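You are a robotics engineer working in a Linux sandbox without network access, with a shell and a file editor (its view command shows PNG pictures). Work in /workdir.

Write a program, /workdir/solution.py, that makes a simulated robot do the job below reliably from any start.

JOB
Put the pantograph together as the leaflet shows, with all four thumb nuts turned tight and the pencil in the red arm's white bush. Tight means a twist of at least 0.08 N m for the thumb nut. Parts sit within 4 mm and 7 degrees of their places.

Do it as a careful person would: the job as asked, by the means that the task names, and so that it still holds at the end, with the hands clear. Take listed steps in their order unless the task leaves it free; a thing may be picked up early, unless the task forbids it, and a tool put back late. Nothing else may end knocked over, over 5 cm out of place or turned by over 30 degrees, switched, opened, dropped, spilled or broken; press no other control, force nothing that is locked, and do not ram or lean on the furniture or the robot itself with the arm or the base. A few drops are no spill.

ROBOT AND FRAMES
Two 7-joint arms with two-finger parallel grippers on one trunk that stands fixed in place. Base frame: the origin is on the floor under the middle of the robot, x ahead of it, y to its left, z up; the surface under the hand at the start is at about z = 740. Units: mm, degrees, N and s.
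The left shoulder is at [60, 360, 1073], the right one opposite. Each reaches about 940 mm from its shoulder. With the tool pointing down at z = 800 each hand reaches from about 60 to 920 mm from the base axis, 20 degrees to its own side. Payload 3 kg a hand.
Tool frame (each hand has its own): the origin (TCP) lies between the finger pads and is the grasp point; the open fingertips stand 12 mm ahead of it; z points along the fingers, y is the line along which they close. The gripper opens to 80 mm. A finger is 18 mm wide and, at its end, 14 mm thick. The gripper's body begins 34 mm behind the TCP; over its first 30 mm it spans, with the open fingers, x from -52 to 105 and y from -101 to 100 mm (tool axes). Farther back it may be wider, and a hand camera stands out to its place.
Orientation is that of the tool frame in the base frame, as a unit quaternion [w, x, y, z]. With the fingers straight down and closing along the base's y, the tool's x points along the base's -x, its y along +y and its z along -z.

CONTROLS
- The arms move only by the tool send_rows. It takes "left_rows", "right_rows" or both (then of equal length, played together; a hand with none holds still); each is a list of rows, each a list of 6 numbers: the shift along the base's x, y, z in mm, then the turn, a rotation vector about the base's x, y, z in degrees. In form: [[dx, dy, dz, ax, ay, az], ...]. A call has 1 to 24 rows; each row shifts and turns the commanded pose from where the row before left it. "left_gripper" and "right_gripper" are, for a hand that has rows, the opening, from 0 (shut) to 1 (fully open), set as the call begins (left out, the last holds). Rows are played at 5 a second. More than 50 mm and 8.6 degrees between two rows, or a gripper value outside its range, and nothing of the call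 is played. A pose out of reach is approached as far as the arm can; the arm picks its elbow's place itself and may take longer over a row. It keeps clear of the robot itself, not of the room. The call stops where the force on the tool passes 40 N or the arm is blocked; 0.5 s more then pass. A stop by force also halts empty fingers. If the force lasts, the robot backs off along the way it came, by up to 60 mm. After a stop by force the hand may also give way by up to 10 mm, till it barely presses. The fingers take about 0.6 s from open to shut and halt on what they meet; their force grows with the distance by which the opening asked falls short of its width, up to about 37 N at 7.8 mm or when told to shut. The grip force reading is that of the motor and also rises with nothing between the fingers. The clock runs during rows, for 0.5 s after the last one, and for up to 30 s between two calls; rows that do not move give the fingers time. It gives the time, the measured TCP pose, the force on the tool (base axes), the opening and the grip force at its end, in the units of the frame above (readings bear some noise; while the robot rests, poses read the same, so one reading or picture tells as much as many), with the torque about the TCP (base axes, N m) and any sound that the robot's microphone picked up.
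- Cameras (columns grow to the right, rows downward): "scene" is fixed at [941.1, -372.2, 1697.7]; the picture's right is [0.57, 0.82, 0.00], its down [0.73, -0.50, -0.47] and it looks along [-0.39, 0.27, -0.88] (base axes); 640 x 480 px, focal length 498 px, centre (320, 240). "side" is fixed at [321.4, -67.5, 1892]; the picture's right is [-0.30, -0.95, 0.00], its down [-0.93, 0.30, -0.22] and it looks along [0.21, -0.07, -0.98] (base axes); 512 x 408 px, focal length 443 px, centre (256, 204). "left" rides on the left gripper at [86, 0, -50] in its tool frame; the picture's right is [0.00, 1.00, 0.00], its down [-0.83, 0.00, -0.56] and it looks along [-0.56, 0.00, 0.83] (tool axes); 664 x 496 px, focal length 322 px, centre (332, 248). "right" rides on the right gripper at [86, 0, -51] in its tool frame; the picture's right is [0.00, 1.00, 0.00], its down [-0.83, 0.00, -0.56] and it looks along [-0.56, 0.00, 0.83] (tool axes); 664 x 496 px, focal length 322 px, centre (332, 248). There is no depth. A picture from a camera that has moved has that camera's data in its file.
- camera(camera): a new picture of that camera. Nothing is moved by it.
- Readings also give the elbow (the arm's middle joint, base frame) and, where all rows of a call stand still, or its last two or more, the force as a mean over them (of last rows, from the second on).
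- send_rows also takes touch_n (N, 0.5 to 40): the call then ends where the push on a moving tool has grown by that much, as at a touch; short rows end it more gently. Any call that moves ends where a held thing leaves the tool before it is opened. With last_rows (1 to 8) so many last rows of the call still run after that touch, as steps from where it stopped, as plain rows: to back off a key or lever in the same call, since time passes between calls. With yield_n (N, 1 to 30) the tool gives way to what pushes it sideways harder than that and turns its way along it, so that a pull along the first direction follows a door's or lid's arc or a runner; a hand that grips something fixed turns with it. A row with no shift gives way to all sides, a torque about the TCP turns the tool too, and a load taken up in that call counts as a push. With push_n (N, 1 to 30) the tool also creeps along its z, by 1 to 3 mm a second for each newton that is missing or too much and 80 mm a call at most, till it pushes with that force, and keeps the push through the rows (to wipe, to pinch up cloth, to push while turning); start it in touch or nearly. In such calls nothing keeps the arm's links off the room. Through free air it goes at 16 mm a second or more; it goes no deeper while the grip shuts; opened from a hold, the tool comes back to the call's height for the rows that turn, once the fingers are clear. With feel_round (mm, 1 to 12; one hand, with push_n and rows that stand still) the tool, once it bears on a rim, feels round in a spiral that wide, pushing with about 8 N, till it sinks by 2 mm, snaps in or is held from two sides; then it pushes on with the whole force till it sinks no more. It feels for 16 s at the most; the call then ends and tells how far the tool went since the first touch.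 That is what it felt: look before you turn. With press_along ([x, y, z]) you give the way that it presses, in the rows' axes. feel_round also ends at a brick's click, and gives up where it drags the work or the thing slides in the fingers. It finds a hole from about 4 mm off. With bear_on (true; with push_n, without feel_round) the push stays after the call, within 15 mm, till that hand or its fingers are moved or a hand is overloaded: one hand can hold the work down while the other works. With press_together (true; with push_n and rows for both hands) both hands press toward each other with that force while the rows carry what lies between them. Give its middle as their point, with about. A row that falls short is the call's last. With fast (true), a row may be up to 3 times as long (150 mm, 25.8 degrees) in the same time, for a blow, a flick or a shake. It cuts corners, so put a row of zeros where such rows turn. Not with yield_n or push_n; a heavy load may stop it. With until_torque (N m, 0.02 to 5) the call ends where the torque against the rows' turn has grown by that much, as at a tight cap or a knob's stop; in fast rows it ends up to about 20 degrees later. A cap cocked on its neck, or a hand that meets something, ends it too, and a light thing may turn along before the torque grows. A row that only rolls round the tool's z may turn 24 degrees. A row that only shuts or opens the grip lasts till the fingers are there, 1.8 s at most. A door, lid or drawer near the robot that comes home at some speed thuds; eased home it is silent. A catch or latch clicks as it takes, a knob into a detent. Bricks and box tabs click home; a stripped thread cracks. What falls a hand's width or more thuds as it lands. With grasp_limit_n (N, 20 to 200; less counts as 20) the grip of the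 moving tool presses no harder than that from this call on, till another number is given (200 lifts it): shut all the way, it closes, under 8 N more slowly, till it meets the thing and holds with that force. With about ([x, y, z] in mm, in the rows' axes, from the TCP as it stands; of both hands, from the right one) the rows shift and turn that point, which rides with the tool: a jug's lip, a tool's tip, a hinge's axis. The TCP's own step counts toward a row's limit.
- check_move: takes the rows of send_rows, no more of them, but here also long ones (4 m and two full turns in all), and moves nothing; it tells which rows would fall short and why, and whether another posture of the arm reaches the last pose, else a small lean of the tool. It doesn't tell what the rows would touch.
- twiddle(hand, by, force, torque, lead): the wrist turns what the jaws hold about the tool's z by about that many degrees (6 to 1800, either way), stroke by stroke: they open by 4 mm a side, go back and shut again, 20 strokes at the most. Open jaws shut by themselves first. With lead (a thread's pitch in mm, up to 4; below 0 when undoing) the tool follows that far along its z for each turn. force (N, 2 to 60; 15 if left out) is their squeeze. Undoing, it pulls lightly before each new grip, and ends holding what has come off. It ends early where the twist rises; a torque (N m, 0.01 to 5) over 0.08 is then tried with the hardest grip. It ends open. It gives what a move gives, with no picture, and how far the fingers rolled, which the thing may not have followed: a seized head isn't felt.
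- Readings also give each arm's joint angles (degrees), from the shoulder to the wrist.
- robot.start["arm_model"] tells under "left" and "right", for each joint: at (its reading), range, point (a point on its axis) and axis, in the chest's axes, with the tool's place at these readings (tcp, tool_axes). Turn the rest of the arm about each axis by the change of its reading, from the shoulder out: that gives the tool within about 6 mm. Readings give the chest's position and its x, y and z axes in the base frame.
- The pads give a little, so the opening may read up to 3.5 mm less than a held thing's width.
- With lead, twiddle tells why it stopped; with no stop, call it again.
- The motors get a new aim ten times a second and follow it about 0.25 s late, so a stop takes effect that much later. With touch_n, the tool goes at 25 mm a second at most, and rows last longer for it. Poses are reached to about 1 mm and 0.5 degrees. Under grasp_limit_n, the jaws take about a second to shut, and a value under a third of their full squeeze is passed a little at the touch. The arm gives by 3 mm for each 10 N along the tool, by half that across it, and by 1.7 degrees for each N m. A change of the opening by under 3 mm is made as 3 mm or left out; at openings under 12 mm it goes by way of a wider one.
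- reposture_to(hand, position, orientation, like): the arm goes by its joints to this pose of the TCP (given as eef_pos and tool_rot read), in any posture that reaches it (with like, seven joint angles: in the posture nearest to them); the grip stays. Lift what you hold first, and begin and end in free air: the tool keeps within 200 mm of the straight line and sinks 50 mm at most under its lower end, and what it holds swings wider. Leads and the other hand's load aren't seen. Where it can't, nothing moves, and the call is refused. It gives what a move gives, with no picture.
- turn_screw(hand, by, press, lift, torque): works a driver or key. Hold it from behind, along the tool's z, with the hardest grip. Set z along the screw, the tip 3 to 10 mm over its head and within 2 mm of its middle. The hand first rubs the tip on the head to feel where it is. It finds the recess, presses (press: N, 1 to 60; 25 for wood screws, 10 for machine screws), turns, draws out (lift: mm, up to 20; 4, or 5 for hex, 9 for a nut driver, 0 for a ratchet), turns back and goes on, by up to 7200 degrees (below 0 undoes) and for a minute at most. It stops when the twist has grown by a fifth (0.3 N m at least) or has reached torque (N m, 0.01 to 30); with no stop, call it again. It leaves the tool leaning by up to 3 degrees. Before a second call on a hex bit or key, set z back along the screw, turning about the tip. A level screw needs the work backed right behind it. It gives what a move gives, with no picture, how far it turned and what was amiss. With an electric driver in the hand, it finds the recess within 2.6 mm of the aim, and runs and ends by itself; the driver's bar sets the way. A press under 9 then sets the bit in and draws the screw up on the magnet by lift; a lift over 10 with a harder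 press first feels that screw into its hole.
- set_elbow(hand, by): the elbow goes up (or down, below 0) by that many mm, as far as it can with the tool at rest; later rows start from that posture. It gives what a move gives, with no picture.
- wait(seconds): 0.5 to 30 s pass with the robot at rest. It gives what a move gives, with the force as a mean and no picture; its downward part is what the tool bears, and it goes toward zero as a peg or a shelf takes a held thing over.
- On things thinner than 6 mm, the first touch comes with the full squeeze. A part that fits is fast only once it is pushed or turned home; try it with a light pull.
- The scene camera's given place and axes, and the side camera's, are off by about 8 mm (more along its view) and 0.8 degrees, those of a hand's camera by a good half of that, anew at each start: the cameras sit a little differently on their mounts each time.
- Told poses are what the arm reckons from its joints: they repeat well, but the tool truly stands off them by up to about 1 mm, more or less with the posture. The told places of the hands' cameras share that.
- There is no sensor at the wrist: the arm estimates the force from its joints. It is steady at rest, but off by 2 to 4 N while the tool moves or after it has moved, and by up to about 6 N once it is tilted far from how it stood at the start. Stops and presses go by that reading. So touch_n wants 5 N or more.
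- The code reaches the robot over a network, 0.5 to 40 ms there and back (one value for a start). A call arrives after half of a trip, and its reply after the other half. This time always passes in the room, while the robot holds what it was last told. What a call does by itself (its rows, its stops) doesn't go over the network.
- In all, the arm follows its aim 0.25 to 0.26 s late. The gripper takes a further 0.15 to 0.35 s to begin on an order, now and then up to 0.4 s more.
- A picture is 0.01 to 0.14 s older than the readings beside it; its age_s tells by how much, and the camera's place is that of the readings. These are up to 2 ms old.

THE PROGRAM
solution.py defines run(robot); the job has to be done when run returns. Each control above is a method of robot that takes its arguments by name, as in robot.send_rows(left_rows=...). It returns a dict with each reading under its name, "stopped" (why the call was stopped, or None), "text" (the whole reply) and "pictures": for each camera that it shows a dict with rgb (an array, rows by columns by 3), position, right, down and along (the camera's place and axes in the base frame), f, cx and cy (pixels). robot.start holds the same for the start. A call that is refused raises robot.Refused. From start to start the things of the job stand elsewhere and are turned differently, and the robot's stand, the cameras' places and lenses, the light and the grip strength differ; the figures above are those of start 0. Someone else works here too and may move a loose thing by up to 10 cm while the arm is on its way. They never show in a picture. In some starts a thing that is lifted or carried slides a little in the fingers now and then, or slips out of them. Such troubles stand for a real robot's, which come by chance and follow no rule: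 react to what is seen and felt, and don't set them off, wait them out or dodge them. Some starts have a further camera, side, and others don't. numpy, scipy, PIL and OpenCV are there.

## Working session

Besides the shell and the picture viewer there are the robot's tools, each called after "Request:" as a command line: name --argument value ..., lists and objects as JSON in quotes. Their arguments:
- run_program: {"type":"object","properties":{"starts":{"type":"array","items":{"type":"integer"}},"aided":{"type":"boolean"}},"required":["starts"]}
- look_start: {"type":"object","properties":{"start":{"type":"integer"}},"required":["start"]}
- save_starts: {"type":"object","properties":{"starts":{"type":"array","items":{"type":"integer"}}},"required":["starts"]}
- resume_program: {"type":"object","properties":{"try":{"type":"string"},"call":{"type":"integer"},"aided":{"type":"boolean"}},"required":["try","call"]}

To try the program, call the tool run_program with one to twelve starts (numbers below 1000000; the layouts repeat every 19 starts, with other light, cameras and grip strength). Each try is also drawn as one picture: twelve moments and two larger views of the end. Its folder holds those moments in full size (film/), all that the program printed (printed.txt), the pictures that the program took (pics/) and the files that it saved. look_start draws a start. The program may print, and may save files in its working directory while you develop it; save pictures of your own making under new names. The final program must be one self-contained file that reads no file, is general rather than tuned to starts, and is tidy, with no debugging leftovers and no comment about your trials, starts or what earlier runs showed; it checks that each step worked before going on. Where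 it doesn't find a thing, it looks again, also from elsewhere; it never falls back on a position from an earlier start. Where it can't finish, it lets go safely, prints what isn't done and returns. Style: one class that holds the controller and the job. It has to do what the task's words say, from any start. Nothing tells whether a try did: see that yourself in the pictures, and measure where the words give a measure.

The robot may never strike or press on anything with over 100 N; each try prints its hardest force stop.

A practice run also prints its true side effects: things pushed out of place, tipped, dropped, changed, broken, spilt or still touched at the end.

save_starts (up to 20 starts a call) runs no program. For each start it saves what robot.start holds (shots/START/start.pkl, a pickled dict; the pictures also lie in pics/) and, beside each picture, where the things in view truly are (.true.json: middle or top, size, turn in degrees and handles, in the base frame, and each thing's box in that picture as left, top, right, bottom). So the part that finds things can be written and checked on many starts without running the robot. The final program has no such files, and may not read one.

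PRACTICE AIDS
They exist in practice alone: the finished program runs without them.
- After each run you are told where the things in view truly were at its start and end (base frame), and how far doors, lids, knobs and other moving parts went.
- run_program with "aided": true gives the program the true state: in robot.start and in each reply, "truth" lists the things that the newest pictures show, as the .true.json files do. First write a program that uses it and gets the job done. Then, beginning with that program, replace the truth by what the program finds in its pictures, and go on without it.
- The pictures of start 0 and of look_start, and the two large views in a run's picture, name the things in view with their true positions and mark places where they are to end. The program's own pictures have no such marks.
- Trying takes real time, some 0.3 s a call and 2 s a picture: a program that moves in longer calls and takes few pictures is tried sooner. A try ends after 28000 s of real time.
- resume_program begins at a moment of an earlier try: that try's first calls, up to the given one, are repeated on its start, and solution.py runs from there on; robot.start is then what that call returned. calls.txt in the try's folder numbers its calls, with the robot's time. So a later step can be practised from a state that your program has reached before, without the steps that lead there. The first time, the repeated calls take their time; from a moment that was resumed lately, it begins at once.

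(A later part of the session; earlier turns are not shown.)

```bash
cd /workdir && ls && wc -l src/*.py && cat build.sh && cat src/1_head.py
```

```text
a.out
b.out
ba.pkl
ba.py
ba2.py
ba3.py
ba_joint.pkl
ba_view.pkl
build.sh
cal.pkl
collect_tail.py
data.py
dev.py
dev_tail.py
ed.py
exp_base.py
inj.py
lay.py
layouts.pkl
log_tool.pkl
m2.py
meas.py
mk.py
mkres.py
montage.py
p1.py
p2.py
p3.py
p4.py
p5.py
p6.py
p7.py
p8.py
p9.py
pics
res.py
res_pairs.pkl
runs
scen.pkl
set_held.pkl
set_inspect.pkl
set_pairs.pkl
set_placed.pkl
sh.sh
shots
solution.py
src
src_v1
src_v2
src_v3
src_v4
start0
t1.py
t10.py
t11.py
t12.py
t13.py
t14.py
t15.py
t16.py
t17.py
t18.py
t19.py
t2.py
t20.py
t21.out
t21.py
t22.py
t23.py
t24.py
t25.py
t26.py
t27.py
t28.py
t28a.out
t28b.out
t29.py
t3.py
t30.py
t31.py
t32.py
t33.py
t34.py
t35.py
t36.py
t37.py
t38.py
t39.py
t4.py
t40.py
t41.py
t5.py
t6.py
t7.py
t8.py
t9.py
tr.py
view
vis.py
  294 src/1_head.py
  404 src/2_vision.py
  192 src/3_motion.py
  304 src/4_world.py
  471 src/5_job.py
 1665 total
#!/bin/sh
cd /workdir; cat src/[1-5]_*.py > solution.py
[ "$1" = dev ] && { echo "FAST = False" >> solution.py; cat dev_tail.py >> solution.py; }
[ "$1" = fast ] && { echo "FAST = True" >> solution.py; cat dev_tail.py >> solution.py; }
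[ -n "$2" ] && cat $2 >> solution.py
python -c "import ast;ast.parse(open('solution.py').read())"; wc -l solution.py
"""Assembles the pantograph of the leaflet: studs, two layers of arms, thumb nuts, pencil.

Lengths are in mm and angles in degrees. A frame is a 4 x 4 matrix. A tool pose is the
vector [x, y, z, lean about x, lean about y, yaw]; at zero lean and yaw the fingers point
straight down and the hand camera is on the robot's side. A shape is a list of convex
parts, each a colour and its corner points; a flat part shows only on the side from which
its corners run anticlockwise.
"""
from contextlib import suppress
from itertools import product
from types import SimpleNamespace

import cv2
import numpy as np
from numpy.linalg import inv, norm
from scipy.ndimage import map_coordinates, maximum_filter
from scipy.optimize import least_squares
from scipy.spatial.transform import Rotation

# The robot.
SIDE = {"left": 1, "right": -1}
OTHER = {"left": "right", "right": "left"}
DOWN = np.diag([-1.0, 1.0, -1.0])
UP = np.array([0.0, 0.0, 1.0])
FULL_OPENING = 80.0
FINGERTIP = 12.0
CAMERA_PLACE = np.array([86.0, 0.0, -50.5])
CAMERA_AXES = Rotation.from_matrix(
    [[0.0, -0.827, -0.562], [1.0, 0.0, 0.0], [0.0, -0.562, 0.827]]).as_matrix()
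WRIST_BACK, WRIST_ASIDE, LONGEST_REACH, SHORTEST_REACH = 207.0, 88.0, 708.0, 308.0
PARKING = ((470.0, 500.0), (660.0, 540.0))
EASY_POSTURE = [-35.0, 0.0, 0.0, 135.0, 0.0, 45.0, -35.0]
HAND_BOXES = [((-24, -102, -100), (24, 102, -34)), ((-53, -19, -81), (-28, 19, -41)),
              ((64, -22, -84), (107, 22, -46)), ((-62, -98, -160), (62, 98, -108)),
              ((-58, -58, -290), (58, 58, -160))]
FINGER_BOXES = [((-9.5, 0, -8), (9.5, 14.5, 12)), ((-10, 0, -18), (10, 21, -8)),
                ((-11, 0, -34), (11, 27, -18))]

# The table and its colour: the logarithms of red over green and of green over blue.
TABLE_HEIGHT = 740.0
TABLE_TINT = np.array([-0.32, -0.035])
WORK_AREA = ((150.0, -750.0), (1100.0, 900.0))

# The board, in its own frame: origin on top of the nearest pocket, x away from the papers.
BOARD_THICKNESS = 14.0
BOARD_OUTLINE = ((-123.0, -185.0), (167.0, 185.0))
BLANK_PAPER, PICTURE = ((-116.0, -178.0), (-15.9, -5.9)), ((-107.0, 7.4), (-32.9, 112.5))
POCKETS = {"near": (0.0, 0.0), "left": (73.48, 75.0), "far": (146.97, 0.0), "right": (73.48, -75.0)}
PIVOT, BUSH, POST = (0.0, 150.0), (0.0, -150.0), (36.7, -112.5)
POCKET_HALF, POCKET_DEPTH = 8.35, 9.0

# The loose things. Studs, nuts and the pencil stand on their origins; arms lie along x.
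BLOCK_HALF, BLOCK_HEIGHT, CHAMFER, STUD_HEIGHT, PIN_RADIUS = 8.0, 21.0, 1.7, 46.0, 2.9
NUT_RADIUS, NUT_HEIGHT, NUT_BORE, THREAD_PITCH, THREAD_LENGTH = 12.4, 14.0, 3.1, 1.0, 6.5
HUB_RADIUS, HUB_HEIGHT = 7.0, 4.0
LINK, ARM_HALF, ARM_THICKNESS, ARM_END, ARM_BORE, BUSH_RADIUS = 105.0, 9.0, 7.0, 11.0, 3.4, 8.2
ARM_HOLES = {"short arm": (-LINK / 2, LINK / 2), "plain arm": (-LINK, 0.0, LINK), "red arm": (-LINK, 0.0, LINK)}
PENCIL_LENGTH, PENCIL_RADIUS, PENCIL_CONE, COLLAR_RADIUS, COLLAR = 60.0, 3.8, 12.0, 8.0, (25.4, 41.4)
HOLDER_HALF, HOLDER_HEIGHT = (47.0, 72.0), 12.0
REST_HEIGHT = 15.0
LEAFLET_HALF, LEAFLET_LENGTH, LEAFLET_SLOPE, LEAFLET_RISE = 210.0, 297.0, 62.0, 3.0


# ---------------------------------------------------------------------- geometry

def turn(vector):
    """Rotation matrix of a rotation vector."""
    return Rotation.from_rotvec(np.radians(vector)).as_matrix()


def turn_z(angle):
    return turn([0.0, 0.0, angle])


def heading(vector):
    return float(np.degrees(np.arctan2(vector[1], vector[0])))


def wrap(angle, period=360.0):
    return (angle + period / 2) % period - period / 2


def unit(vector):
    return np.asarray(vector, float) / np.maximum(norm(vector, axis=-1, keepdims=True), 1e-9)


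def ramp(value, zero, one):
    return np.clip((value - zero) / (one - zero), 0, 1)


def frame(origin=(0.0, 0.0, 0.0), axes=np.eye(3)):
    matrix = np.eye(4)
    matrix[:3, :3], matrix[:3, 3] = axes, origin
    return matrix


def carry(place, points):
    """Takes points from a frame's coordinates to those of its parent."""
    return np.asarray(points, float) @ place[:3, :3].T + place[:3, 3]


def nudged(place, step, axes=np.eye(3)):
    """Shifts a frame and turns it about its origin; the step is given along the axes."""
    return frame(place[:3, 3] + axes @ step[:3], turn(axes @ step[3:]) @ place[:3, :3])


def is_upright(place):
    return place[2, 2] > 0.7


def pose_at(point, yaw=0.0, lean=(0.0, 0.0)):
    return np.array([*point, *lean, yaw], float)


def axes_of(pose):
    return turn([pose[3], pose[4], 0.0]) @ turn_z(pose[5]) @ DOWN


def frame_of(pose):
    return frame(pose[:3], axes_of(pose))


def pose_of(tool, near_yaw):
    axis = np.cross(-UP, tool[:3, 2])
    lean = unit(axis)[:2] * np.degrees(np.arctan2(norm(axis), -tool[2, 2]))
    yaw = heading(-turn([*lean, 0.0]).T @ tool[:3, 0])
    return pose_at(tool[:3, 3], near_yaw + wrap(yaw - near_yaw), lean)


def shifted(pose, shift):
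    return pose + np.r_[shift, 0.0, 0.0, 0.0]


def brick(low, high):
    return np.array(list(product(*zip(low, high))), float)


def sheet(low, high, z):
    return np.array([[low[0], low[1], z], [high[0], low[1], z], [high[0], high[1], z], [low[0], high[1], z]], float)


def square(half, z, at=(0.0, 0.0)):
    return sheet(np.subtract(at, half), np.add(at, half), z)


def disc(radius, z, at=(0.0, 0.0)):
    angles = np.radians(np.arange(0, 360, 12))
    return np.c_[at[0] + radius * np.cos(angles), at[1] + radius * np.sin(angles), np.full(len(angles), z)]


def rod(radius, low, high, at=(0.0, 0.0)):
    return np.vstack([disc(radius, low, at), disc(radius, high, at)])


def box_surface(low, high, spacing):
    ticks = [np.linspace(a, b, int(np.ceil((b - a) / spacing)) + 1) for a, b in zip(low, high)]
    points = np.stack(np.meshgrid(*ticks), -1).reshape(-1, 3)
    return points[(np.isclose(points, low) | np.isclose(points, high)).any(1)]


def solid(place, points):
    """A brick or a rod, set in a frame."""
    low, high = points.min(0), points.max(0)
    return SimpleNamespace(centre=carry(place, (low + high) / 2), axes=place[:3, :3], half=(high - low) / 2,
                           round=len(points) > 8, corners=carry(place, points))


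def solids(kind, place):
    return [solid(place, points) for points in BODIES[kind]]


def distance_to(body, points):
    local = (points - body.centre) @ body.axes
    beyond = np.abs(local) - body.half
    if body.round:
        beyond = np.c_[norm(local[:, :2], axis=1) - body.half[0], beyond[:, 2]]
    return norm(np.maximum(beyond, 0), axis=1) + np.minimum(beyond.max(1), 0)


def arm_shape(kind, colour):
    """An arm's bar and its holes or bush."""
    half = ARM_HOLES[kind][-1] + ARM_END
    bores = [(None, disc(ARM_BORE, ARM_THICKNESS, (x, 0))) for x in ARM_HOLES[kind]]
    if kind == "red arm":
        bores[-1] = ("white", disc(BUSH_RADIUS, ARM_THICKNESS, (LINK, 0)))
    return [(colour, brick((-half, -ARM_HALF, 0), (half, ARM_HALF, ARM_THICKNESS)))] + bores


HAND_POINTS = np.vstack([box_surface(low, high, 12 if high[2] > -100 else 25) for low, high in HAND_BOXES])
FINGER_POINTS = np.vstack([box_surface(low, high, 4) for low, high in FINGER_BOXES])
FINGER_OUTLINE = np.vstack([brick(*FINGER_BOXES[0]), brick((-12, 5, -45), (12, 45, -28))])
SHAPES = {
    "stud": [("black", np.vstack([square(BLOCK_HALF - CHAMFER, 0), square(BLOCK_HALF, 2.5),
                                  square(BLOCK_HALF, BLOCK_HEIGHT)])),
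             ("grey", np.vstack([rod(PIN_RADIUS, BLOCK_HEIGHT, STUD_HEIGHT - 1), disc(2.0, STUD_HEIGHT)]))],
    "nut": [("brass", disc(NUT_RADIUS, NUT_HEIGHT)), (None, disc(NUT_BORE, NUT_HEIGHT)),
            ("brass", disc(NUT_RADIUS, HUB_HEIGHT)[::-1]), (None, disc(HUB_RADIUS, 0)[::-1]),
            (None, disc(NUT_BORE, 0)[::-1])],
    "pencil": [("wood", np.vstack([disc(1.2, 3), disc(PENCIL_RADIUS, PENCIL_CONE)])),
               ("red", rod(PENCIL_RADIUS, PENCIL_CONE, COLLAR[0])), ("brass", rod(COLLAR_RADIUS, *COLLAR)),
               ("red", rod(PENCIL_RADIUS, COLLAR[1], PENCIL_LENGTH))],
    "short arm": arm_shape("short arm", "pale"),
    "plain arm": arm_shape("plain arm", "pale"),
    "red arm": arm_shape("red arm", "red"),
    "board": [("wood", sheet(*BOARD_OUTLINE, 0)), ("white", sheet(*BLANK_PAPER, 0.5)), ("white", sheet(*PICTURE, 0.5))]
    + [(None, square(POCKET_HALF, 0, at)) for at in POCKETS.values()],
    "holder": [("wood", sheet(np.negative(HOLDER_HALF), HOLDER_HALF, HOLDER_HEIGHT))],
    "leaflet": [("white", sheet((0, -LEAFLET_HALF), (LEAFLET_LENGTH, LEAFLET_HALF), 0))],
}
BODIES = {
    "stud": [brick((-BLOCK_HALF, -BLOCK_HALF, 0), (BLOCK_HALF, BLOCK_HALF, BLOCK_HEIGHT)),
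             rod(PIN_RADIUS, BLOCK_HEIGHT, STUD_HEIGHT)],
    "nut": [rod(NUT_RADIUS, 0, NUT_HEIGHT)],
    "pencil": [rod(PENCIL_RADIUS, 0, PENCIL_LENGTH), rod(COLLAR_RADIUS, *COLLAR)],
    **{kind: [SHAPES[kind][0][1]] for kind in ARM_HOLES},
    "board": [brick((*BOARD_OUTLINE[0], -BOARD_THICKNESS), (*BOARD_OUTLINE[1], 0.5))],
    "fittings": [rod(6.5, 0, 19, POST), rod(13, 0, 12, PIVOT), rod(3, 12, 27, PIVOT),
                 brick((10, 185, -14), (34, 208, -6)), brick((10, -208, -14), (34, -185, -6))],
    "holder": [brick((*np.negative(HOLDER_HALF), 0), (*HOLDER_HALF, HOLDER_HEIGHT)), brick((-32, -40, 0), (32, 40, 32))],
    "wall": [brick((-1000, 0, -100), (2000, 500, 1000))],
    "leaflet": [brick((-2, -LEAFLET_HALF - 2, -70), (LEAFLET_LENGTH + 4, LEAFLET_HALF + 2, 1))],
}
LOAD_POINTS = {kind: np.vstack([box_surface(body.min(0), body.max(0), 8) for body in BODIES[kind]])
               for kind in ("stud", "nut", "pencil", *ARM_HOLES)}
LEAST_SCORE = {"stud": 0.5, "nut": 0.55, "pencil": 0.43, "short arm": 0.6, "plain arm": 0.6, "red arm": 0.55}
FALLEN_SCORE = {"stud": 0.42, "nut": 0.5, "pencil": 0.35, "short arm": 0.38, "plain arm": 0.38, "red arm": 0.38}
SURVEY_POSES = [[(hand, pose_at([x, SIDE[hand] * y, TABLE_HEIGHT + 345], 0, (0, lean))) for hand, x, y, lean in poses] for poses in (
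    [("right", 660, 360, 0), ("right", 510, 330, 20), ("left", 560, 60, 12), ("left", 660, 360, 0), ("left", 510, 330, 20)],
    [("left", 680, 150, 20), ("left", 420, 150, 10), ("right", 680, 150, 20), ("right", 420, 150, 10)])]
SEARCH_ANGLES = [((15, -35), (15, 35)), ((35, 0), (0, 0)), ((20, -70), (20, 70))]
RESTING_TILTS = {"stud": (0, 20, 40, 70, 90, 110), "nut": (0, 20, 40, 65, 90, 115, 140, 160, 180), "pencil": (0, 50, 70, 90, 110, 130)}
HOVER = 70.0
AROUND = range(0, 360, 15)
LEANS = [(0, pitch) for pitch in (0, -15, 15, -28, 28, -42, 42)] + list(product((-10, 10), (0, -15, 15)))
LYING = {"stud": SimpleNamespace(length=STUD_HEIGHT, thick=BLOCK_HEIGHT / 2, thin=(36,), width=2 * PIN_RADIUS),
         "pencil": SimpleNamespace(length=PENCIL_LENGTH, thick=np.mean(COLLAR), thin=(53, 14), width=2 * PENCIL_RADIUS)}
HANDOVER = {"stud": SimpleNamespace(handle=37.0, width=2 * PIN_RADIUS, lean=45, yaws=(90, 90), height=135),
            "pencil": SimpleNamespace(handle=56.5, width=2 * PENCIL_RADIUS, lean=45, yaws=(90, 90), height=135),
            "nut": SimpleNamespace(handle=15.0, width=2 * NUT_RADIUS, lean=90, yaws=(-45, 45), height=180)}
ON_EDGE = frame((0, ARM_THICKNESS / 2, ARM_THICKNESS - ARM_HALF), turn([90, 0, 0]))
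UPSIDE_DOWN = frame(NUT_HEIGHT * UP, turn([180, 0, 0]))
SIDESTEPS = (0.0, -1.4, 1.4, 0.0)
TIGHT = 0.2
TIME_LIMIT = 6000.0
STAGING = [(-66.0, -92.0), (-66.0, -45.0), (-66.0, -140.0)]


def thing_at(kind, place, score=1.0, in_depth=False):
    """A part of the pantograph; in_depth tells that its height and slant were measured, not assumed."""
    return SimpleNamespace(kind=kind, place=place, score=score, in_depth=in_depth)


def is_on_edge(kind, place):
    return kind in ARM_HOLES and abs(place[2, 1]) > 0.7


def shape_of(kind, place):
    """A thing's shape; an arm that stands on edge is known by the narrow face on top."""
    if is_on_edge(kind, place):
        colour, corners = SHAPES[kind][0]
        return [(colour if colour == "red" else None, corners[corners[:, 1] * place[2, 1] > 0])]
    return SHAPES[kind]


def lowest_of(kind, place):
    return min(body.corners[:, 2].min() for body in solids(kind, place))


def righting(kind, attitude):
    """The rotation vector that takes a thing to the nearest attitude in which it can rest."""
    axis = np.argmax(np.abs(attitude[2]))
    if kind in ("nut", "pencil") and axis != 2:
        upward = unit(UP - attitude[:, 2] * attitude[2, 2])
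    else:
        upward = attitude[:, axis] * np.sign(attitude[2, axis])
    return Rotation.align_vectors([UP], [upward])[0].as_rotvec(degrees=True)


def slant(thing):
    return norm(righting(thing.kind, thing.place[:3, :3]))


def sits_in(thing, goal):
    """Whether a thing is in a goal's seat; a nut may be anywhere on its thread."""
    seat, play = goal.seats[0], THREAD_LENGTH * (goal.kind == "nut")
    shift = (thing.place - seat)[:3, 3]
    is_square = thing.kind not in ARM_HOLES or any(thing.place[:3, 0] @ seat[:3, 0] > 0.995 for seat in goal.seats)
    return (thing.kind == goal.kind and thing.place[2, 2] > 0.97 and is_square
            and norm(shift[:2]) < 4 and -3 - play < shift[2] < 3)


def require(condition, trouble):
    if not condition:
        raise RuntimeError(trouble)
```

```bash
cd /workdir && cat src/2_vision.py
```

```text
# ---------------------------------------------------------------------- pictures

def table_tint(pictures):
    """The colour cast of a camera, from the table's colour in its pictures."""
    logs = np.log(np.vstack([cv2.blur(rgb, (5, 5))[::6, ::6].reshape(-1, 3) for rgb in pictures]) + 4.0)
    tints = -np.diff(logs, axis=1)[logs[:, 1] > np.log(40)]
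    warm, yellow = np.median(tints[tints[:, 0] < np.percentile(tints[:, 0], 5) + 0.1], axis=0) - TABLE_TINT
    return np.exp([warm, 0.0, -yellow])


def feature_maps(rgb):
    """How much each pixel has of each colour, and its edge as a vector of twice its angle."""
    logs = np.log(cv2.GaussianBlur(rgb, (0, 0), 0.8) + 4)
    warm, yellow, light = logs[..., 0] - logs[..., 1], logs[..., 1] - logs[..., 2], np.exp(logs[..., 0])
    grey = ramp(warm, -0.2, -0.1) * ramp(warm, 0.45, 0.3) * ramp(yellow, 0.25, 0.15)
    wood = ramp(yellow, 0.18, 0.3) * ramp(yellow, 0.95, 0.75) * ramp(warm, 0.0, 0.08) * ramp(warm, 0.7, 0.55)
    glare = ramp(light, 190, 215) * ramp(yellow - 5 * np.abs(warm) + 0.3, 0.2, 0.4) * ramp(yellow, 0.1, 0.2)
    dx, dy = (cv2.Sobel(logs, -1, *order, scale=1 / 8) for order in ((1, 0), (0, 1)))
    strength = (dx ** 2 + dy ** 2).sum(-1) + 0.006
    return {"table": ramp(warm, -0.1, -0.22), "grey": grey, "wood": wood,
            "black": ramp(warm, -0.06, 0.06) * ramp(warm, 0.75, 0.55) * ramp(yellow, 0.3, 0.18) * ramp(light, 150, 110),
            "white": grey * ramp(warm, 0.2, 0.12) * ramp(light, 80, 120),
            "pale": wood * ramp(warm - 0.6 * yellow, 0.1, 0.02),
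            "brass": np.maximum(ramp(yellow, 0.7, 0.95) * ramp(warm, 0.8, 0.6), glare),
            "red": ramp(warm, 0.5, 0.8) * ramp(yellow, 0.6, 0.4),
            "cos": (dx ** 2 - dy ** 2).sum(-1) / strength, "sin": 2 * (dx * dy).sum(-1) / strength}


def make_view(rgb, camera, focal, centre, seen):
    """A picture with its camera's frame; seen marks the pixels that may be used."""
    rgb = rgb.astype(np.float32)
    return SimpleNamespace(rgb=rgb, camera=camera, focal=focal, centre=np.array(centre), seen=seen,
                           maps=feature_maps(rgb))


def altered(record, **changes):
    return SimpleNamespace(**{**vars(record), **changes})


def project(view, points):
    """Pixels of points; those behind the camera land far outside the picture."""
    local = (points - view.camera[:3, 3]) @ view.camera[:3, :3]
    return view.focal * local[..., :2] / np.maximum(local[..., 2:], 1.0) + view.centre


def lift(view, pixels, point, normal=UP):
    """The points of a plane that these pixels show."""
    slopes = (pixels - view.centre) / view.focal
    rays = np.concatenate([slopes, np.ones_like(slopes[..., :1])], -1) @ view.camera[:3, :3].T
    return view.camera[:3, 3] + rays * ((point - view.camera[:3, 3]) @ normal / (rays @ normal))[..., None]


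def sample(image, pixels):
    return map_coordinates(image, [pixels[..., 1], pixels[..., 0]], order=1, output=np.float32)


def hiding(view, bodies, margin=2):
    """The view without what these convex bodies cover."""
    seen = view.seen.copy()
    for corners in bodies:
        dense = np.linspace(corners[:, None], corners[None], 6).reshape(-1, 3) if len(corners) <= 8 else corners
        ahead = dense[(dense - view.camera[:3, 3]) @ view.camera[:3, 2] > 8]
        if len(ahead) > 2:
            hull = cv2.convexHull(np.round(project(view, ahead)).astype(np.int32))
            cv2.fillConvexPoly(seen, hull, 0)
            cv2.polylines(seen, [hull], True, 0, 2 * margin + 1)
    return altered(view, seen=seen)


def from_above(views, level, step):
    """The work area at one height, put together from several views as if seen from far above."""
    (left, top), (right, bottom) = WORK_AREA
    grid = np.stack(np.broadcast_arrays(np.arange(left, right, step), np.arange(bottom, top, -step)[:, None], level), -1)
    total, count = 0.0, 0.0
    for view in views:
        pixels = project(view, grid).astype(np.float32)
        weight = cv2.remap(view.seen, pixels, None, cv2.INTER_NEAREST)[..., None].astype(np.float32)
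        total = total + weight * cv2.remap(view.rgb, pixels, None, cv2.INTER_LINEAR, borderMode=cv2.BORDER_REPLICATE)
        count = count + weight
    camera = frame([left, bottom, level + 1e6], np.diag([1.0, -1.0, -1.0]))
    return make_view(total / np.maximum(count, 1), camera, 1e6 / step, (0, 0),
                     cv2.erode((count[..., 0] > 0).astype(np.uint8), np.ones((5, 5))))


def facing(shape, eye):
    """The parts of a shape, less the flat ones that are turned away from an eye."""
    sight = eye - shape[0][1][0]
    return [(colour, corners) for colour, corners in shape
            if np.ptp(corners[:, 2]) > 0 or np.cross(*np.diff(corners[:3], axis=0)) @ sight >= 0] or shape


def outline(view, shape, place, spacing=2.0):
    """Points along the rims of a shape's parts, with pixels and outward normals, less those it hides itself."""
    rims, eye = [], carry(inv(place), view.camera[:3, 3])
    for colour, corners in facing(shape, eye):
        hull = None
        if np.ptp(corners[:, 2]) > 0:
            hull = project(view, carry(place, corners)).astype(np.float32)
            order = cv2.convexHull(hull, returnPoints=False)[:, 0]
            corners, hull = corners[order], hull[order]
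        loop = np.vstack([corners, corners[:1]])
        lengths = np.r_[0, np.cumsum(norm(np.diff(loop, axis=0), axis=1))]
        count = int(np.clip(lengths[-1] / spacing, 12, 300))
        stations = (np.arange(count) + 0.5) * lengths[-1] / count
        points, ahead = (np.stack([np.interp(s, lengths, c) for c in loop.T], -1) for s in (stations, stations + 0.05))
        middle = corners.mean(0)
        pixels, ahead, inner = project(view, carry(place, [points, ahead, points + 0.01 * (middle - points)]))
        normals = unit(ahead - pixels) @ [[0, 1], [-1, 0]]
        normals *= np.sign(((pixels - inner) * normals).sum(1, keepdims=True))
        rims.append(SimpleNamespace(colour=colour, points=points, pixels=pixels, normals=normals, hull=hull,
                                    depth=norm(middle - eye)))
    for rim, other in product(rims, rims):
        if rim.hull is not None and other.hull is not None and other.depth < rim.depth:
            sides = np.roll(other.hull, -1, axis=0) - other.hull
            offsets = rim.pixels[:, None] - other.hull
            crossing = sides[:, 0] * offsets[..., 1] - sides[:, 1] * offsets[..., 0]
            keep = (crossing.min(1) < 0) & (crossing.max(1) > 0)
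            rim.points, rim.pixels, rim.normals = rim.points[keep], rim.pixels[keep], rim.normals[keep]
    return rims


def response(view, rims, reach, gap=2.0):
    """How well the rims match colours and edges, for each shift of up to reach pixels (columns, rows)."""
    reach, size = np.broadcast_to(reach, 2), np.array(view.seen.shape[::-1])
    marks, total = {}, 0.0
    for rim in rims:
        shown = ((rim.pixels >= 0) & (rim.pixels < size)).all(1)
        pixels, normals = rim.pixels[shown], rim.normals[shown]
        if len(pixels):
            total += np.sqrt(len(pixels))
            share = np.ones(len(pixels)) / np.sqrt(len(pixels)) / (2 if rim.colour else 1)
            marks.setdefault("cos", []).append(np.c_[pixels, share * (2 * normals[:, 0] ** 2 - 1)])
            marks.setdefault("sin", []).append(np.c_[pixels, share * 2 * normals.prod(1)])
            for side in (-1, 1) if rim.colour else ():
                marks.setdefault(rim.colour, []).append(np.c_[pixels + side * gap * normals, -side * share])
    scores = np.zeros(2 * reach[::-1] + 1, np.float32)
    for name, rows in marks.items():
        spots, weights = np.round(np.vstack(rows)[:, :2]).astype(int), np.vstack(rows)[:, 2]
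        kernel = np.zeros(np.ptp(spots, axis=0)[::-1] + 1, np.float32)
        np.add.at(kernel, tuple((spots - spots.min(0)).T[::-1]), weights / total)
        low, high = spots.min(0) - reach, spots.max(0) + reach + 1
        start, end = np.maximum(low, 0), np.minimum(high, size)
        inside = np.s_[start[1]:end[1], start[0]:end[0]]
        window = np.pad(view.maps[name][inside] * view.seen[inside], np.c_[start - low, high - end][::-1])
        scores += cv2.matchTemplate(window, kernel, cv2.TM_CCORR)
    return scores


def slid(view, shape, place, shift, normal=UP):
    """The frame moved in a plane so that the shape's picture shifts by so many pixels."""
    middle = carry(place, shape[0][1].mean(0))
    return frame(lift(view, project(view, middle) + shift, middle, normal) - middle) @ place


def align(view, shape, places, reach, normal=UP):
    """The score and frame of the best match of a shape near any of these frames."""
    matches = []
    for place in places:
        scores = response(view, outline(view, shape, place), reach)
        _, score, _, spot = cv2.minMaxLoc(cv2.GaussianBlur(scores, (3, 3), 0))
        matches.append((score, slid(view, shape, place, np.subtract(spot, reach), normal)))
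    return max(matches, key=lambda match: match[0])


def spot_flat(above, shape, level, yaws, count=1):
    """The scores and frames of the best matches of a flat shape in a view from above."""
    reach = np.array(above.seen.shape[::-1]) // 2
    places = [frame(lift(above, reach, level * UP), turn_z(yaw)) for yaw in yaws]
    scores = np.array([response(above, outline(above, shape, place, 5.0), reach, 1.5) for place in places])
    best = scores.max(0)
    rows, columns = np.nonzero(best == maximum_filter(best, 9))
    top = np.argsort(-best[rows, columns])[:count]
    return [(best[row, column], slid(above, shape, places[scores[:, row, column].argmax()], (column, row) - reach))
            for row, column in zip(rows[top], columns[top])]


def edge_matches(view, shape, place, reach):
    """The rim points that have an edge within reach pixels, those edges' pixels and the normals."""
    rims = outline(view, shape, place, 1.5)
    points, pixels, normals = (np.vstack([getattr(rim, name) for rim in rims]) for name in ("points", "pixels", "normals"))
    steps = np.arange(-reach - 1.25, reach + 1.3, 0.5)
    lines = pixels[:, None] + steps[:, None] * normals[:, None]
    usable = sample(view.seen, lines).min(1) > 0.99
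    points, pixels, normals, lines = points[usable], pixels[usable], normals[usable], lines[usable]
    beside = (normals @ [[0, 1], [-1, 0]])[:, None]
    profile = np.stack([sum(sample(view.rgb[..., channel], lines + k * beside) for k in (-1, 0, 1)) / 3
                        for channel in range(3)], -1)
    slope, offsets = norm(profile[:, 3:] - profile[:, :-3], axis=-1), steps[3:] - 0.75
    peaks = (slope[:, 1:-1] >= slope[:, :-2]) & (slope[:, 1:-1] > slope[:, 2:]) & (slope[:, 1:-1] > 7)
    best = (peaks * slope[:, 1:-1] / (1 + (offsets[1:-1] / reach) ** 2)).argmax(1) + 1
    before, at, after = (slope[np.arange(len(best)), best + k] for k in (-1, 0, 1))
    offset = offsets[best] + 0.25 * (before - after) / np.minimum(before - 2 * at + after, -1e-6)
    found = peaks.any(1)
    return points[found], (pixels + offset[:, None] * normals)[found], normals[found]


def misfit(view, place, matches):
    points, pixels, normals = matches
    return ((project(view, carry(place, points)) - pixels) * normals).sum(1)


def softened(errors, scale):
    """Errors reshaped so that outliers count little in a least squares fit."""
    return np.sign(errors) * scale * np.sqrt(np.log1p((errors / scale) ** 2))


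def refine(views, shape, start, give, axes=np.eye(3), reaches=(4, 2.5, 1.5)):
    """Fits a shape's frame to the edges; give is how far it may be off in each shift and turn."""
    step, give = np.zeros(6), np.array(give, float)
    for reach in reaches:
        matches = [edge_matches(view, shape, nudged(start, step, axes), reach) for view in views]

        def errors(step):
            place = nudged(start, step, axes)
            return np.concatenate([softened(misfit(view, place, found), reach / 3)
                                   for view, found in zip(views, matches)] + [step / give])

        step = least_squares(errors, step, x_scale=give, max_nfev=8, ftol=1e-4).x
    return nudged(start, step, axes)


def calibrate(near_views, far_views, board):
    """Fits the board's frame and a hand camera's true place on its mount; also gives the error in pixels."""
    shape, give = SHAPES["board"], np.array([20, 20, 5, 0.05, 0.05, 5, 10, 10, 15, 1, 1, 1])
    guesses = [nudged(board, np.array([0, 0, z, 0, 0, 0])) for z in range(-21, 22, 3)]
    matches = []
    for view in near_views:
        place = refine([view], shape, align(view, shape, guesses, 45)[1], (3, 3, 3, 1, 1, 1), reaches=(8, 5, 3, 2))
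        matches.append(edge_matches(view, shape, place, 2))

    def posed(step):
        mount = nudged(np.eye(4), step[6:])
        return [altered(view, camera=view.told @ mount) for view in near_views + far_views], nudged(board, step[:6])

    def errors(step, scale):
        views, place = posed(step)
        return np.concatenate([softened(misfit(view, place, found), scale)
                               for view, found in zip(views, matches)] + [step / give])

    step = np.zeros(12)
    for scale, reach in ((5, 2.5), (1, 6), (3, 4), (1, 2.5), (0.6, 2.5)):
        step = least_squares(errors, step, x_scale=give, args=(scale,), max_nfev=15, ftol=1e-4).x
        views, place = posed(step)
        matches = [edge_matches(view, shape, place, reach) for view in views]
    return place, nudged(np.eye(4), step[6:]), np.median(np.abs(errors(step, 5)))


def table_top(view, margin=0):
    """The pixels within the table's outline, by so many pixels at least."""
    bare = cv2.erode((view.maps["table"] * view.seen > 0.5).astype(np.uint8), np.ones((5, 5)))
    top = np.zeros_like(bare)
    if bare.any():
        cv2.fillConvexPoly(top, cv2.convexHull(cv2.findNonZero(bare)), 1)
    return cv2.erode(top, np.ones((2 * margin + 1, 2 * margin + 1)))


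def blobs(view, colour):
    """The middles and radii, in pixels, of the patches of a colour."""
    patch = cv2.morphologyEx((view.maps[colour] * view.seen > 0.5).astype(np.uint8), cv2.MORPH_OPEN, np.ones((2, 2)))
    patch = cv2.morphologyEx(patch, cv2.MORPH_CLOSE, np.ones((3, 3)))
    cv2.drawContours(patch, cv2.findContours(patch, cv2.RETR_EXTERNAL, cv2.CHAIN_APPROX_SIMPLE)[0], -1, 1, cv2.FILLED)
    depth = cv2.GaussianBlur(cv2.distanceTransform(patch, cv2.DIST_L2, 5), (0, 0), 1.0)
    found = []
    for row, column in sorted(zip(*np.nonzero((depth > 1.5) & (depth == maximum_filter(depth, 7)))), key=lambda at: -depth[at]):
        if all(norm(spot - (column, row)) > 1.3 * radius for spot, radius in found):
            found.append((np.array([column, row], float), depth[row, column]))
    return found


def shows(view, point, margin=10):
    """Whether a point lies in the picture, by so many pixels at least."""
    pixel = project(view, point)
    return bool((pixel > margin).all() and (pixel < np.array(view.seen.shape[::-1]) - margin).all())


def match_score(view, shape, place, reach=1):
    return float(response(view, outline(view, shape, place), reach).max())


def lying(point, along):
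    """The frames of a thing that lies in any direction, with this point so far along its axis."""
    return [frame(point, turn_z(yaw) @ turn([0, -90, 0])) @ frame(-along * UP) for yaw in range(0, 360, 15)]


def middle_of(kind, place):
    return carry(place, BODIES[kind][0].mean(0))


def distinct(things):
    """Of things that would take up the same room, only the first of the highest score."""
    kept = []
    for thing in sorted(things, key=lambda thing: -thing.score):
        if not any(overlap(thing, other) for other in kept):
            kept.append(thing)
    return kept


def overlap(one, other, margin=3.0):
    return min(distance_to(body, middle_of(a.kind, a.place)[None])[0]
               for a, b in ((one, other), (other, one)) for body in solids(b.kind, b.place)) < margin


def shown_part(view, shape, place):
    """The share of a shape's outline that is in the picture and not covered."""
    return float(sample(view.seen, np.vstack([rim.pixels for rim in outline(view, shape, place)])).mean())


def upper_face(kind, place):
    """The middle of an arm's upper face, and a vector across it that stops short of its rims."""
    if is_on_edge(kind, place):
        return np.array([0, ARM_HALF * np.sign(place[2, 1]), ARM_THICKNESS / 2]), (ARM_THICKNESS / 2 - 1) * UP
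    return ARM_THICKNESS * UP, np.array([0, ARM_HALF - 1, 0])


def arm_score(view, kind, place):
    """The match of an arm, held down by the worst match of its ends and holes."""
    shape, (middle, across) = shape_of(kind, place), upper_face(kind, place)
    ends = [(None, np.array([middle + (end + x, 0, 0) + y * across for x, y in square(1, 0)[:, :2] * (0.01, 1)]))
            for end in np.array([-1, 1]) * (ARM_HOLES[kind][-1] + ARM_END)]
    parts = [match_score(view, [part], place, 2) for part in shape + ends if shown_part(view, [part], place) > 0.9]
    return min(match_score(view, shape, place), min(parts, default=1) + 0.2) - (0 if shape[0][0] else 0.2)


def coloured_part(view, kind, place):
    """The share of an arm's middle line, between its holes, that shows the arm's colour."""
    points = [(x + step, 0, 0) for x in ARM_HOLES[kind][:-1] for step in np.linspace(12, LINK - 12, 20)]
    pixels = project(view, carry(place, points + upper_face(kind, place)[0]))
    seen = sample(view.seen, pixels)
    return float(sample(view.maps[SHAPES[kind][0][0]], pixels) @ seen / max(seen.sum(), 1))


def is_wrong_way(view, place):
    """Whether a close view shows a nut's hub where its flat face should be, or the other way round."""
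    eye = carry(inv(place), view.camera[:3, 3])
    if norm(eye) > 220 or abs(unit(eye)[2]) < 0.6:
        return False
    rings = np.array([disc(radius, NUT_HEIGHT if eye[2] > 0 else HUB_HEIGHT) for radius in np.linspace(5, 10.2, 5)])
    light = cv2.GaussianBlur(view.rgb[..., 0] + view.rgb[..., 1], (0, 0), 0.7)
    steps = np.diff(np.log(sample(light, project(view, carry(place, rings))) + 8), axis=0)
    return (np.percentile(np.abs(steps).max(0), 75) > 0.2) == (eye[2] > 0)


def score_of(view, kind, place):
    """How well a thing matches a view; a stud matches no better than its block."""
    if kind in ARM_HOLES:
        return min(arm_score(view, kind, place), coloured_part(view, kind, place) - 0.3)
    if kind == "nut" and is_wrong_way(view, place):
        return 0.0
    return min(match_score(view, shape, place) for shape in [SHAPES[kind]] + [SHAPES[kind][:1]] * (kind == "stud"))


def small_guesses(kind, views, table):
    """For each patch of its colour that two views agree on, the frames that a small thing may have there."""
    colour, along = ("black", BLOCK_HEIGHT / 2) if kind == "stud" else ("brass", NUT_HEIGHT / 2)
    to_middle = frame(-(np.mean(COLLAR) if kind == "pencil" else along) * UP)
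    attitudes = [turn_z(yaw) @ turn([0, -tilt, 0]) for tilt, yaw in product(RESTING_TILTS[kind], range(0, 360, 20))]
    others = np.array([pixel for pixel, _ in blobs(views[1], colour)] + [(-1e3, -1e3)])
    for pixel, radius in blobs(views[0], colour):
        ray = np.array([lift(views[0], pixel, (table + height) * UP) for height in range(4, 64)])
        gaps = norm(project(views[1], ray)[:, None] - others, axis=2).min(1)
        point = ray[gaps.argmin()]
        if gaps.min() < radius and 3 < radius * norm(point - views[0].camera[:3, 3]) / views[0].focal < 20:
            yield [frame(point, attitude) @ to_middle for attitude in attitudes]


def bars(kind, view, table, attitude):
    """The level frames of the bars in a view that look most like an arm in some attitude."""
    shape = [(None if colour == "pale" else colour, carry(attitude, corners))
             for colour, corners in shape_of(kind, attitude)]
    yaws = range(0, 360 if any(colour == "white" for colour, _ in shape) else 180, 2)
    found = [match for level in table + np.array([4, 16, 30])
             for match in spot_flat(from_above([view], level + ARM_THICKNESS, 2.5), shape, level, yaws, 8)]
    kept = []
    for _, place in sorted(found, key=lambda match: -match[0]):
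        if all(norm(project(view, place[:3, 3]) - project(view, other[:3, 3])) > 10 for other in kept):
            kept.append(place)
    return kept[:8]


def arm_guesses(kind, view, table):
    """For each bar in a view that may be an arm, flat or on edge, its frames with the ends at any heights."""
    half = ARM_HOLES[kind][-1]
    for attitude in (np.eye(4), ON_EDGE):
        for bar in bars(kind, view, table, attitude):
            pixels, frames = project(view, carry(bar, [(-half, 0, 0), (half, 0, 0)])), []
            for heights in product(range(0, 61, 10), repeat=2):
                first, last = (lift(view, pixel, (table + height) * UP) for pixel, height in zip(pixels, heights))
                pitch = np.degrees(np.arcsin(unit(last - first)[2]))
                if abs(pitch) < 30:
                    axes = turn_z(heading(last - first)) @ turn([0, -pitch, 0])
                    frames.append(frame((first + last) / 2, axes) @ attitude)
            yield frames


def fit_in_depth(kind, views, guesses):
    """The thing near any of these frames that suits two views best, free in height and slant."""
    shape, reach = shape_of(kind, guesses[0]), 16 if kind in ARM_HOLES else 5
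    matches = [align(views[0], shape, [guess], reach) for guess in guesses]
    matches.sort(key=lambda match: -match[0] - match_score(views[1], shape, match[1], 6))
    places = [refine(views, shape, place, (4, 4, 4, 8, 8, 8), reaches=(6, 4, 2.5, 1.5)) for _, place in matches[:3]]
    return max((thing_at(kind, place, np.mean([score_of(view, kind, place) for view in views]), True)
                for place in places), key=lambda thing: thing.score)
```

```bash
cd /workdir && cat src/3_motion.py
```

```text
class PantographJob:
    """The controller of both arms and the job that they do."""

    def __init__(self, robot):
        self.robot = robot
        self.reading = robot.start
        self.troubles = (RuntimeError, robot.Refused)
        chest = np.array(robot.start["chest position"], float)
        self.shoulder = {hand: chest + robot.start["arm_model"][hand]["point"][0] for hand in SIDE}
        self.bias = {hand: [np.zeros(3)] for hand in SIDE}
        self.offset = {hand: np.zeros(3) for hand in SIDE}
        self.mount = {hand: np.eye(4) for hand in SIDE}
        self.tint = {hand: np.ones(3) for hand in SIDE}
        self.held = {hand: None for hand in SIDE}
        self.table = TABLE_HEIGHT
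        self.board = self.leaflet = self.holder = self.wall = None
        self.loose, self.fitted, self.goals = [], [], []
        self.missed = None
        self.plan, self.failed, self.looks, self.patience = None, [], 1, 0

    # ------------------------------------------------------------------ moving

    def pose(self, hand):
        w, x, y, z = self.reading[hand + "_tool_rot"]
        point = self.reading[hand + "_eef_pos"] + np.mean(self.bias[hand][-12:], axis=0) + self.offset[hand]
        near_yaw = heading(point - self.shoulder[hand]) + SIDE[hand] * self.reading[hand + "_joint angles"][6]
        return pose_of(frame(point, Rotation.from_quat([x, y, z, w]).as_matrix()), near_yaw)

    def pose_for(self, hand, tool):
        """The pose of a tool frame, with the yaw that lies in the wrist's range."""
        return pose_of(tool, heading(tool[:3, 3] - self.shoulder[hand]) - 45 * SIDE[hand])

    def opening(self, hand):
        return self.reading[hand + "_opening"]

    def send(self, hand, rows, opening=None, **options):
        """Plays rows; returns why they were stopped, or None."""
        if opening is not None:
            options[hand + "_gripper"] = float(np.clip(opening / FULL_OPENING, 0, 1))
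        rows = np.round(rows, 3).tolist()
        for first in range(0, len(rows), 24):
            self.reading = self.robot.send_rows(**{hand + "_rows": rows[first:first + 24]}, **options)
            if self.reading["stopped"]:
                break
        self.check_hold(hand)
        return self.reading["stopped"]

    def check_hold(self, hand):
        """Notices when the fingers have lost what they held."""
        held = self.held[hand]
        if held and self.opening(hand) < max(2.0, held.width / 2):
            self.held[hand], self.missed = None, self.pose(hand)[:3]
            raise RuntimeError(f"the {held.kind} slipped out of the fingers")

    def set_fingers(self, hand, opening):
        """Opens or shuts the fingers; a jolt may halt them, so they get up to three orders."""
        any(not self.send(hand, [np.zeros(6)], opening) for _ in range(3))

    def move(self, hand, *goals, step=36.0, **options):
        """Moves through poses in straight lines; returns why it was stopped, or None."""
        rows, last = [], self.pose(hand)
        for goal in goals:
            change = goal - last
            count = int(np.ceil(max(norm(change[:3]) / step, norm(change[3:]) / 7.5, 1e-6)))
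            path = np.linspace(last, goal, count + 1)
            rows += [np.r_[b[:3] - a[:3], Rotation.from_matrix(axes_of(b) @ axes_of(a).T).as_rotvec(degrees=True)]
                     for a, b in zip(path, path[1:])]
            last = goal
        return self.send(hand, rows + [np.zeros(6)], **options)

    def miss(self, hand, goal):
        """How far the tool is off a pose; a degree counts as two millimetres."""
        change = goal - self.pose(hand)
        return max(norm(change[:3]), 2 * norm(change[3:]))

    def settle(self, hand, goal, within=0.6):
        """Corrects the last bit that the joints' friction leaves."""
        for _ in range(4):
            if self.miss(hand, goal) < within or self.move(hand, goal, step=10):
                break
        return self.miss(hand, goal) < 3

    def strain(self, hand, pose):
        """Grows from 0 in an easy posture to 1 at the limits of reach and wrist turn."""
        along = axes_of(pose)[:, 2]
        outward = pose[:3] - WRIST_BACK * along - self.shoulder[hand]
        reach = norm(outward - WRIST_ASIDE * unit(outward - along * (outward @ along)))
        cramp = 1 - (norm(outward) - SHORTEST_REACH) / 60
        wrist_turn = abs(SIDE[hand] * (pose[5] - heading(outward)) + 45) + 20 * max(cramp, 0)
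        return max(0.0, 1 - (LONGEST_REACH - reach) / 90, cramp, 1 - (148 - wrist_turn) / 50)

    def clearance(self, hand, pose, opening, obstacles, load=None):
        """Least distance of the fingers, a load and (with a margin) the hand from the obstacles."""
        axes = axes_of(pose)
        finger = FINGER_POINTS + [0, opening / 2, 0]
        near = np.vstack([finger, finger * [1, -1, 1]] + ([] if load is None else [load])) @ axes.T + pose[:3]
        wrist = pose[:3] - WRIST_BACK * axes[:, 2]
        forearm = wrist + np.outer(np.arange(60, 361, 50), unit(self.shoulder[hand] - wrist))
        body = np.vstack([HAND_POINTS @ axes.T + pose[:3], forearm - 60 * UP,
                          forearm + 60 * np.cross(unit(forearm[1] - forearm[0]), UP),
                          forearm - 60 * np.cross(unit(forearm[1] - forearm[0]), UP)])
        least = min(60.0, body[:, 2].min() - self.table - 4, near[:, 2].min() - self.table)
        for points, margin in ((near, 0.0), (body, 4.0)):
            low, high = points.min(0), points.max(0)
            for box in obstacles:
                extent = np.abs(box.axes) @ box.half
                if np.maximum(low - box.centre - extent, box.centre - extent - high).max() < least + margin:
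                    least = min(least, distance_to(box, points).min() - margin)
        return least

    def route(self, hand, goal):
        """Poses that lead to the goal over the things on the table and clear of the leaflet and the other hand."""
        start, held = self.pose(hand), self.held[hand]
        obstacles = self.obstacles() + self.hand_solids(OTHER[hand])
        load = carry(held.grip, LOAD_POINTS[held.kind]) if held else None

        def room(pose):
            return self.clearance(hand, pose, self.opening(hand), obstacles, load) if self.strain(hand, pose) < 1.3 else -9.0

        wanted = min(12.0, room(start) - 1, room(goal) - 1)
        top = max(start[2], goal[2])
        best, best_room = None, min(1.0, wanted)
        for back, height in product((0, 70, 150, 260), (top, top + 45, self.table + 330)):
            way = self.detour(start, goal, back, height)
            least = np.inf
            for a, b in zip([start] + way, way):
                count = int(max(norm((b - a)[:3]) / 20, norm((b - a)[3:]) / 10)) + 2
                least = min([least] + [room(pose) for pose in np.linspace(a, b, count)[1:]])
                if least < min(wanted, best_room):
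                    break
            if least >= wanted:
                return way
            if least > best_room:
                best, best_room = way, least
        require(best is not None, f"the {hand} hand found no clear way")
        return best

    @staticmethod
    def detour(start, goal, back, height):
        """Corners of a way that rises to a height and draws back toward the robot."""
        sides = []
        for end in (start, goal):
            corners = []
            if height > end[2] + 5:
                end = shifted(end, [0, 0, height - end[2]])
                corners.append(end)
            if back and end[0] > 390:
                corners.append(shifted(end, [-min(back, end[0] - 380), 0, 0]))
            sides.append(corners)
        return sides[0] + sides[1][::-1] + [goal]

    def hand_solids(self, hand):
        tool = frame_of(self.pose(hand))
        return [solid(tool, brick(*box)) for box in HAND_BOXES + [((-10, -60, -34), (10, 60, FINGERTIP))]]

    def elbow_swing(self, hand):
        return abs(self.reading[hand + "_joint angles"][2])

    def travel(self, hand, goal, opening=None):
        """Takes an empty hand to a pose in free air, once the other hand has made room."""
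        if self.leaflet is not None:
            self.park(OTHER[hand], goal)
            if self.elbow_swing(hand) > 70:
                self.park(hand)
        self.go(hand, goal, opening)

    def go(self, hand, goal, opening=None):
        require(not self.move(hand, *self.route(hand, goal), opening=opening), f"the {hand} hand was stopped on its way")
        if 35 < self.elbow_swing(hand) < 90 and self.strain(hand, goal) < 0.7:
            self.reading = self.robot.set_elbow(hand=hand, by=200)
        require(self.settle(hand, goal, within=2.0), f"the {hand} hand did not get to its goal")

    def park(self, hand, clear_of=np.zeros(6)):
        """Takes a hand aside, and there untwists its arm if the shoulder has turned over."""
        spots = [pose_at([x, SIDE[hand] * y, self.table + 230]) for x, y in PARKING]
        parked = max(spots, key=lambda spot: min(300, norm((spot - clear_of)[:2])))
        if self.miss(hand, parked) > 10:
            self.go(hand, parked)
        if self.elbow_swing(hand) > 50:
            with suppress(self.robot.Refused):
                self.reading = self.robot.reposture_to(hand=hand, position=self.reading[hand + "_eef_pos"],
                                                       orientation=self.reading[hand + "_tool_rot"], like=EASY_POSTURE)

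    def rise(self, hand, height):
        self.move(hand, shifted(self.pose(hand), height * UP), step=15)

    def lower(self, hand, goal, step):
        """Goes down gently until it touches something; gives the height left to the goal."""
        self.move(hand, goal, step=step, touch_n=6)
        return self.pose(hand)[2] - goal[2]
```

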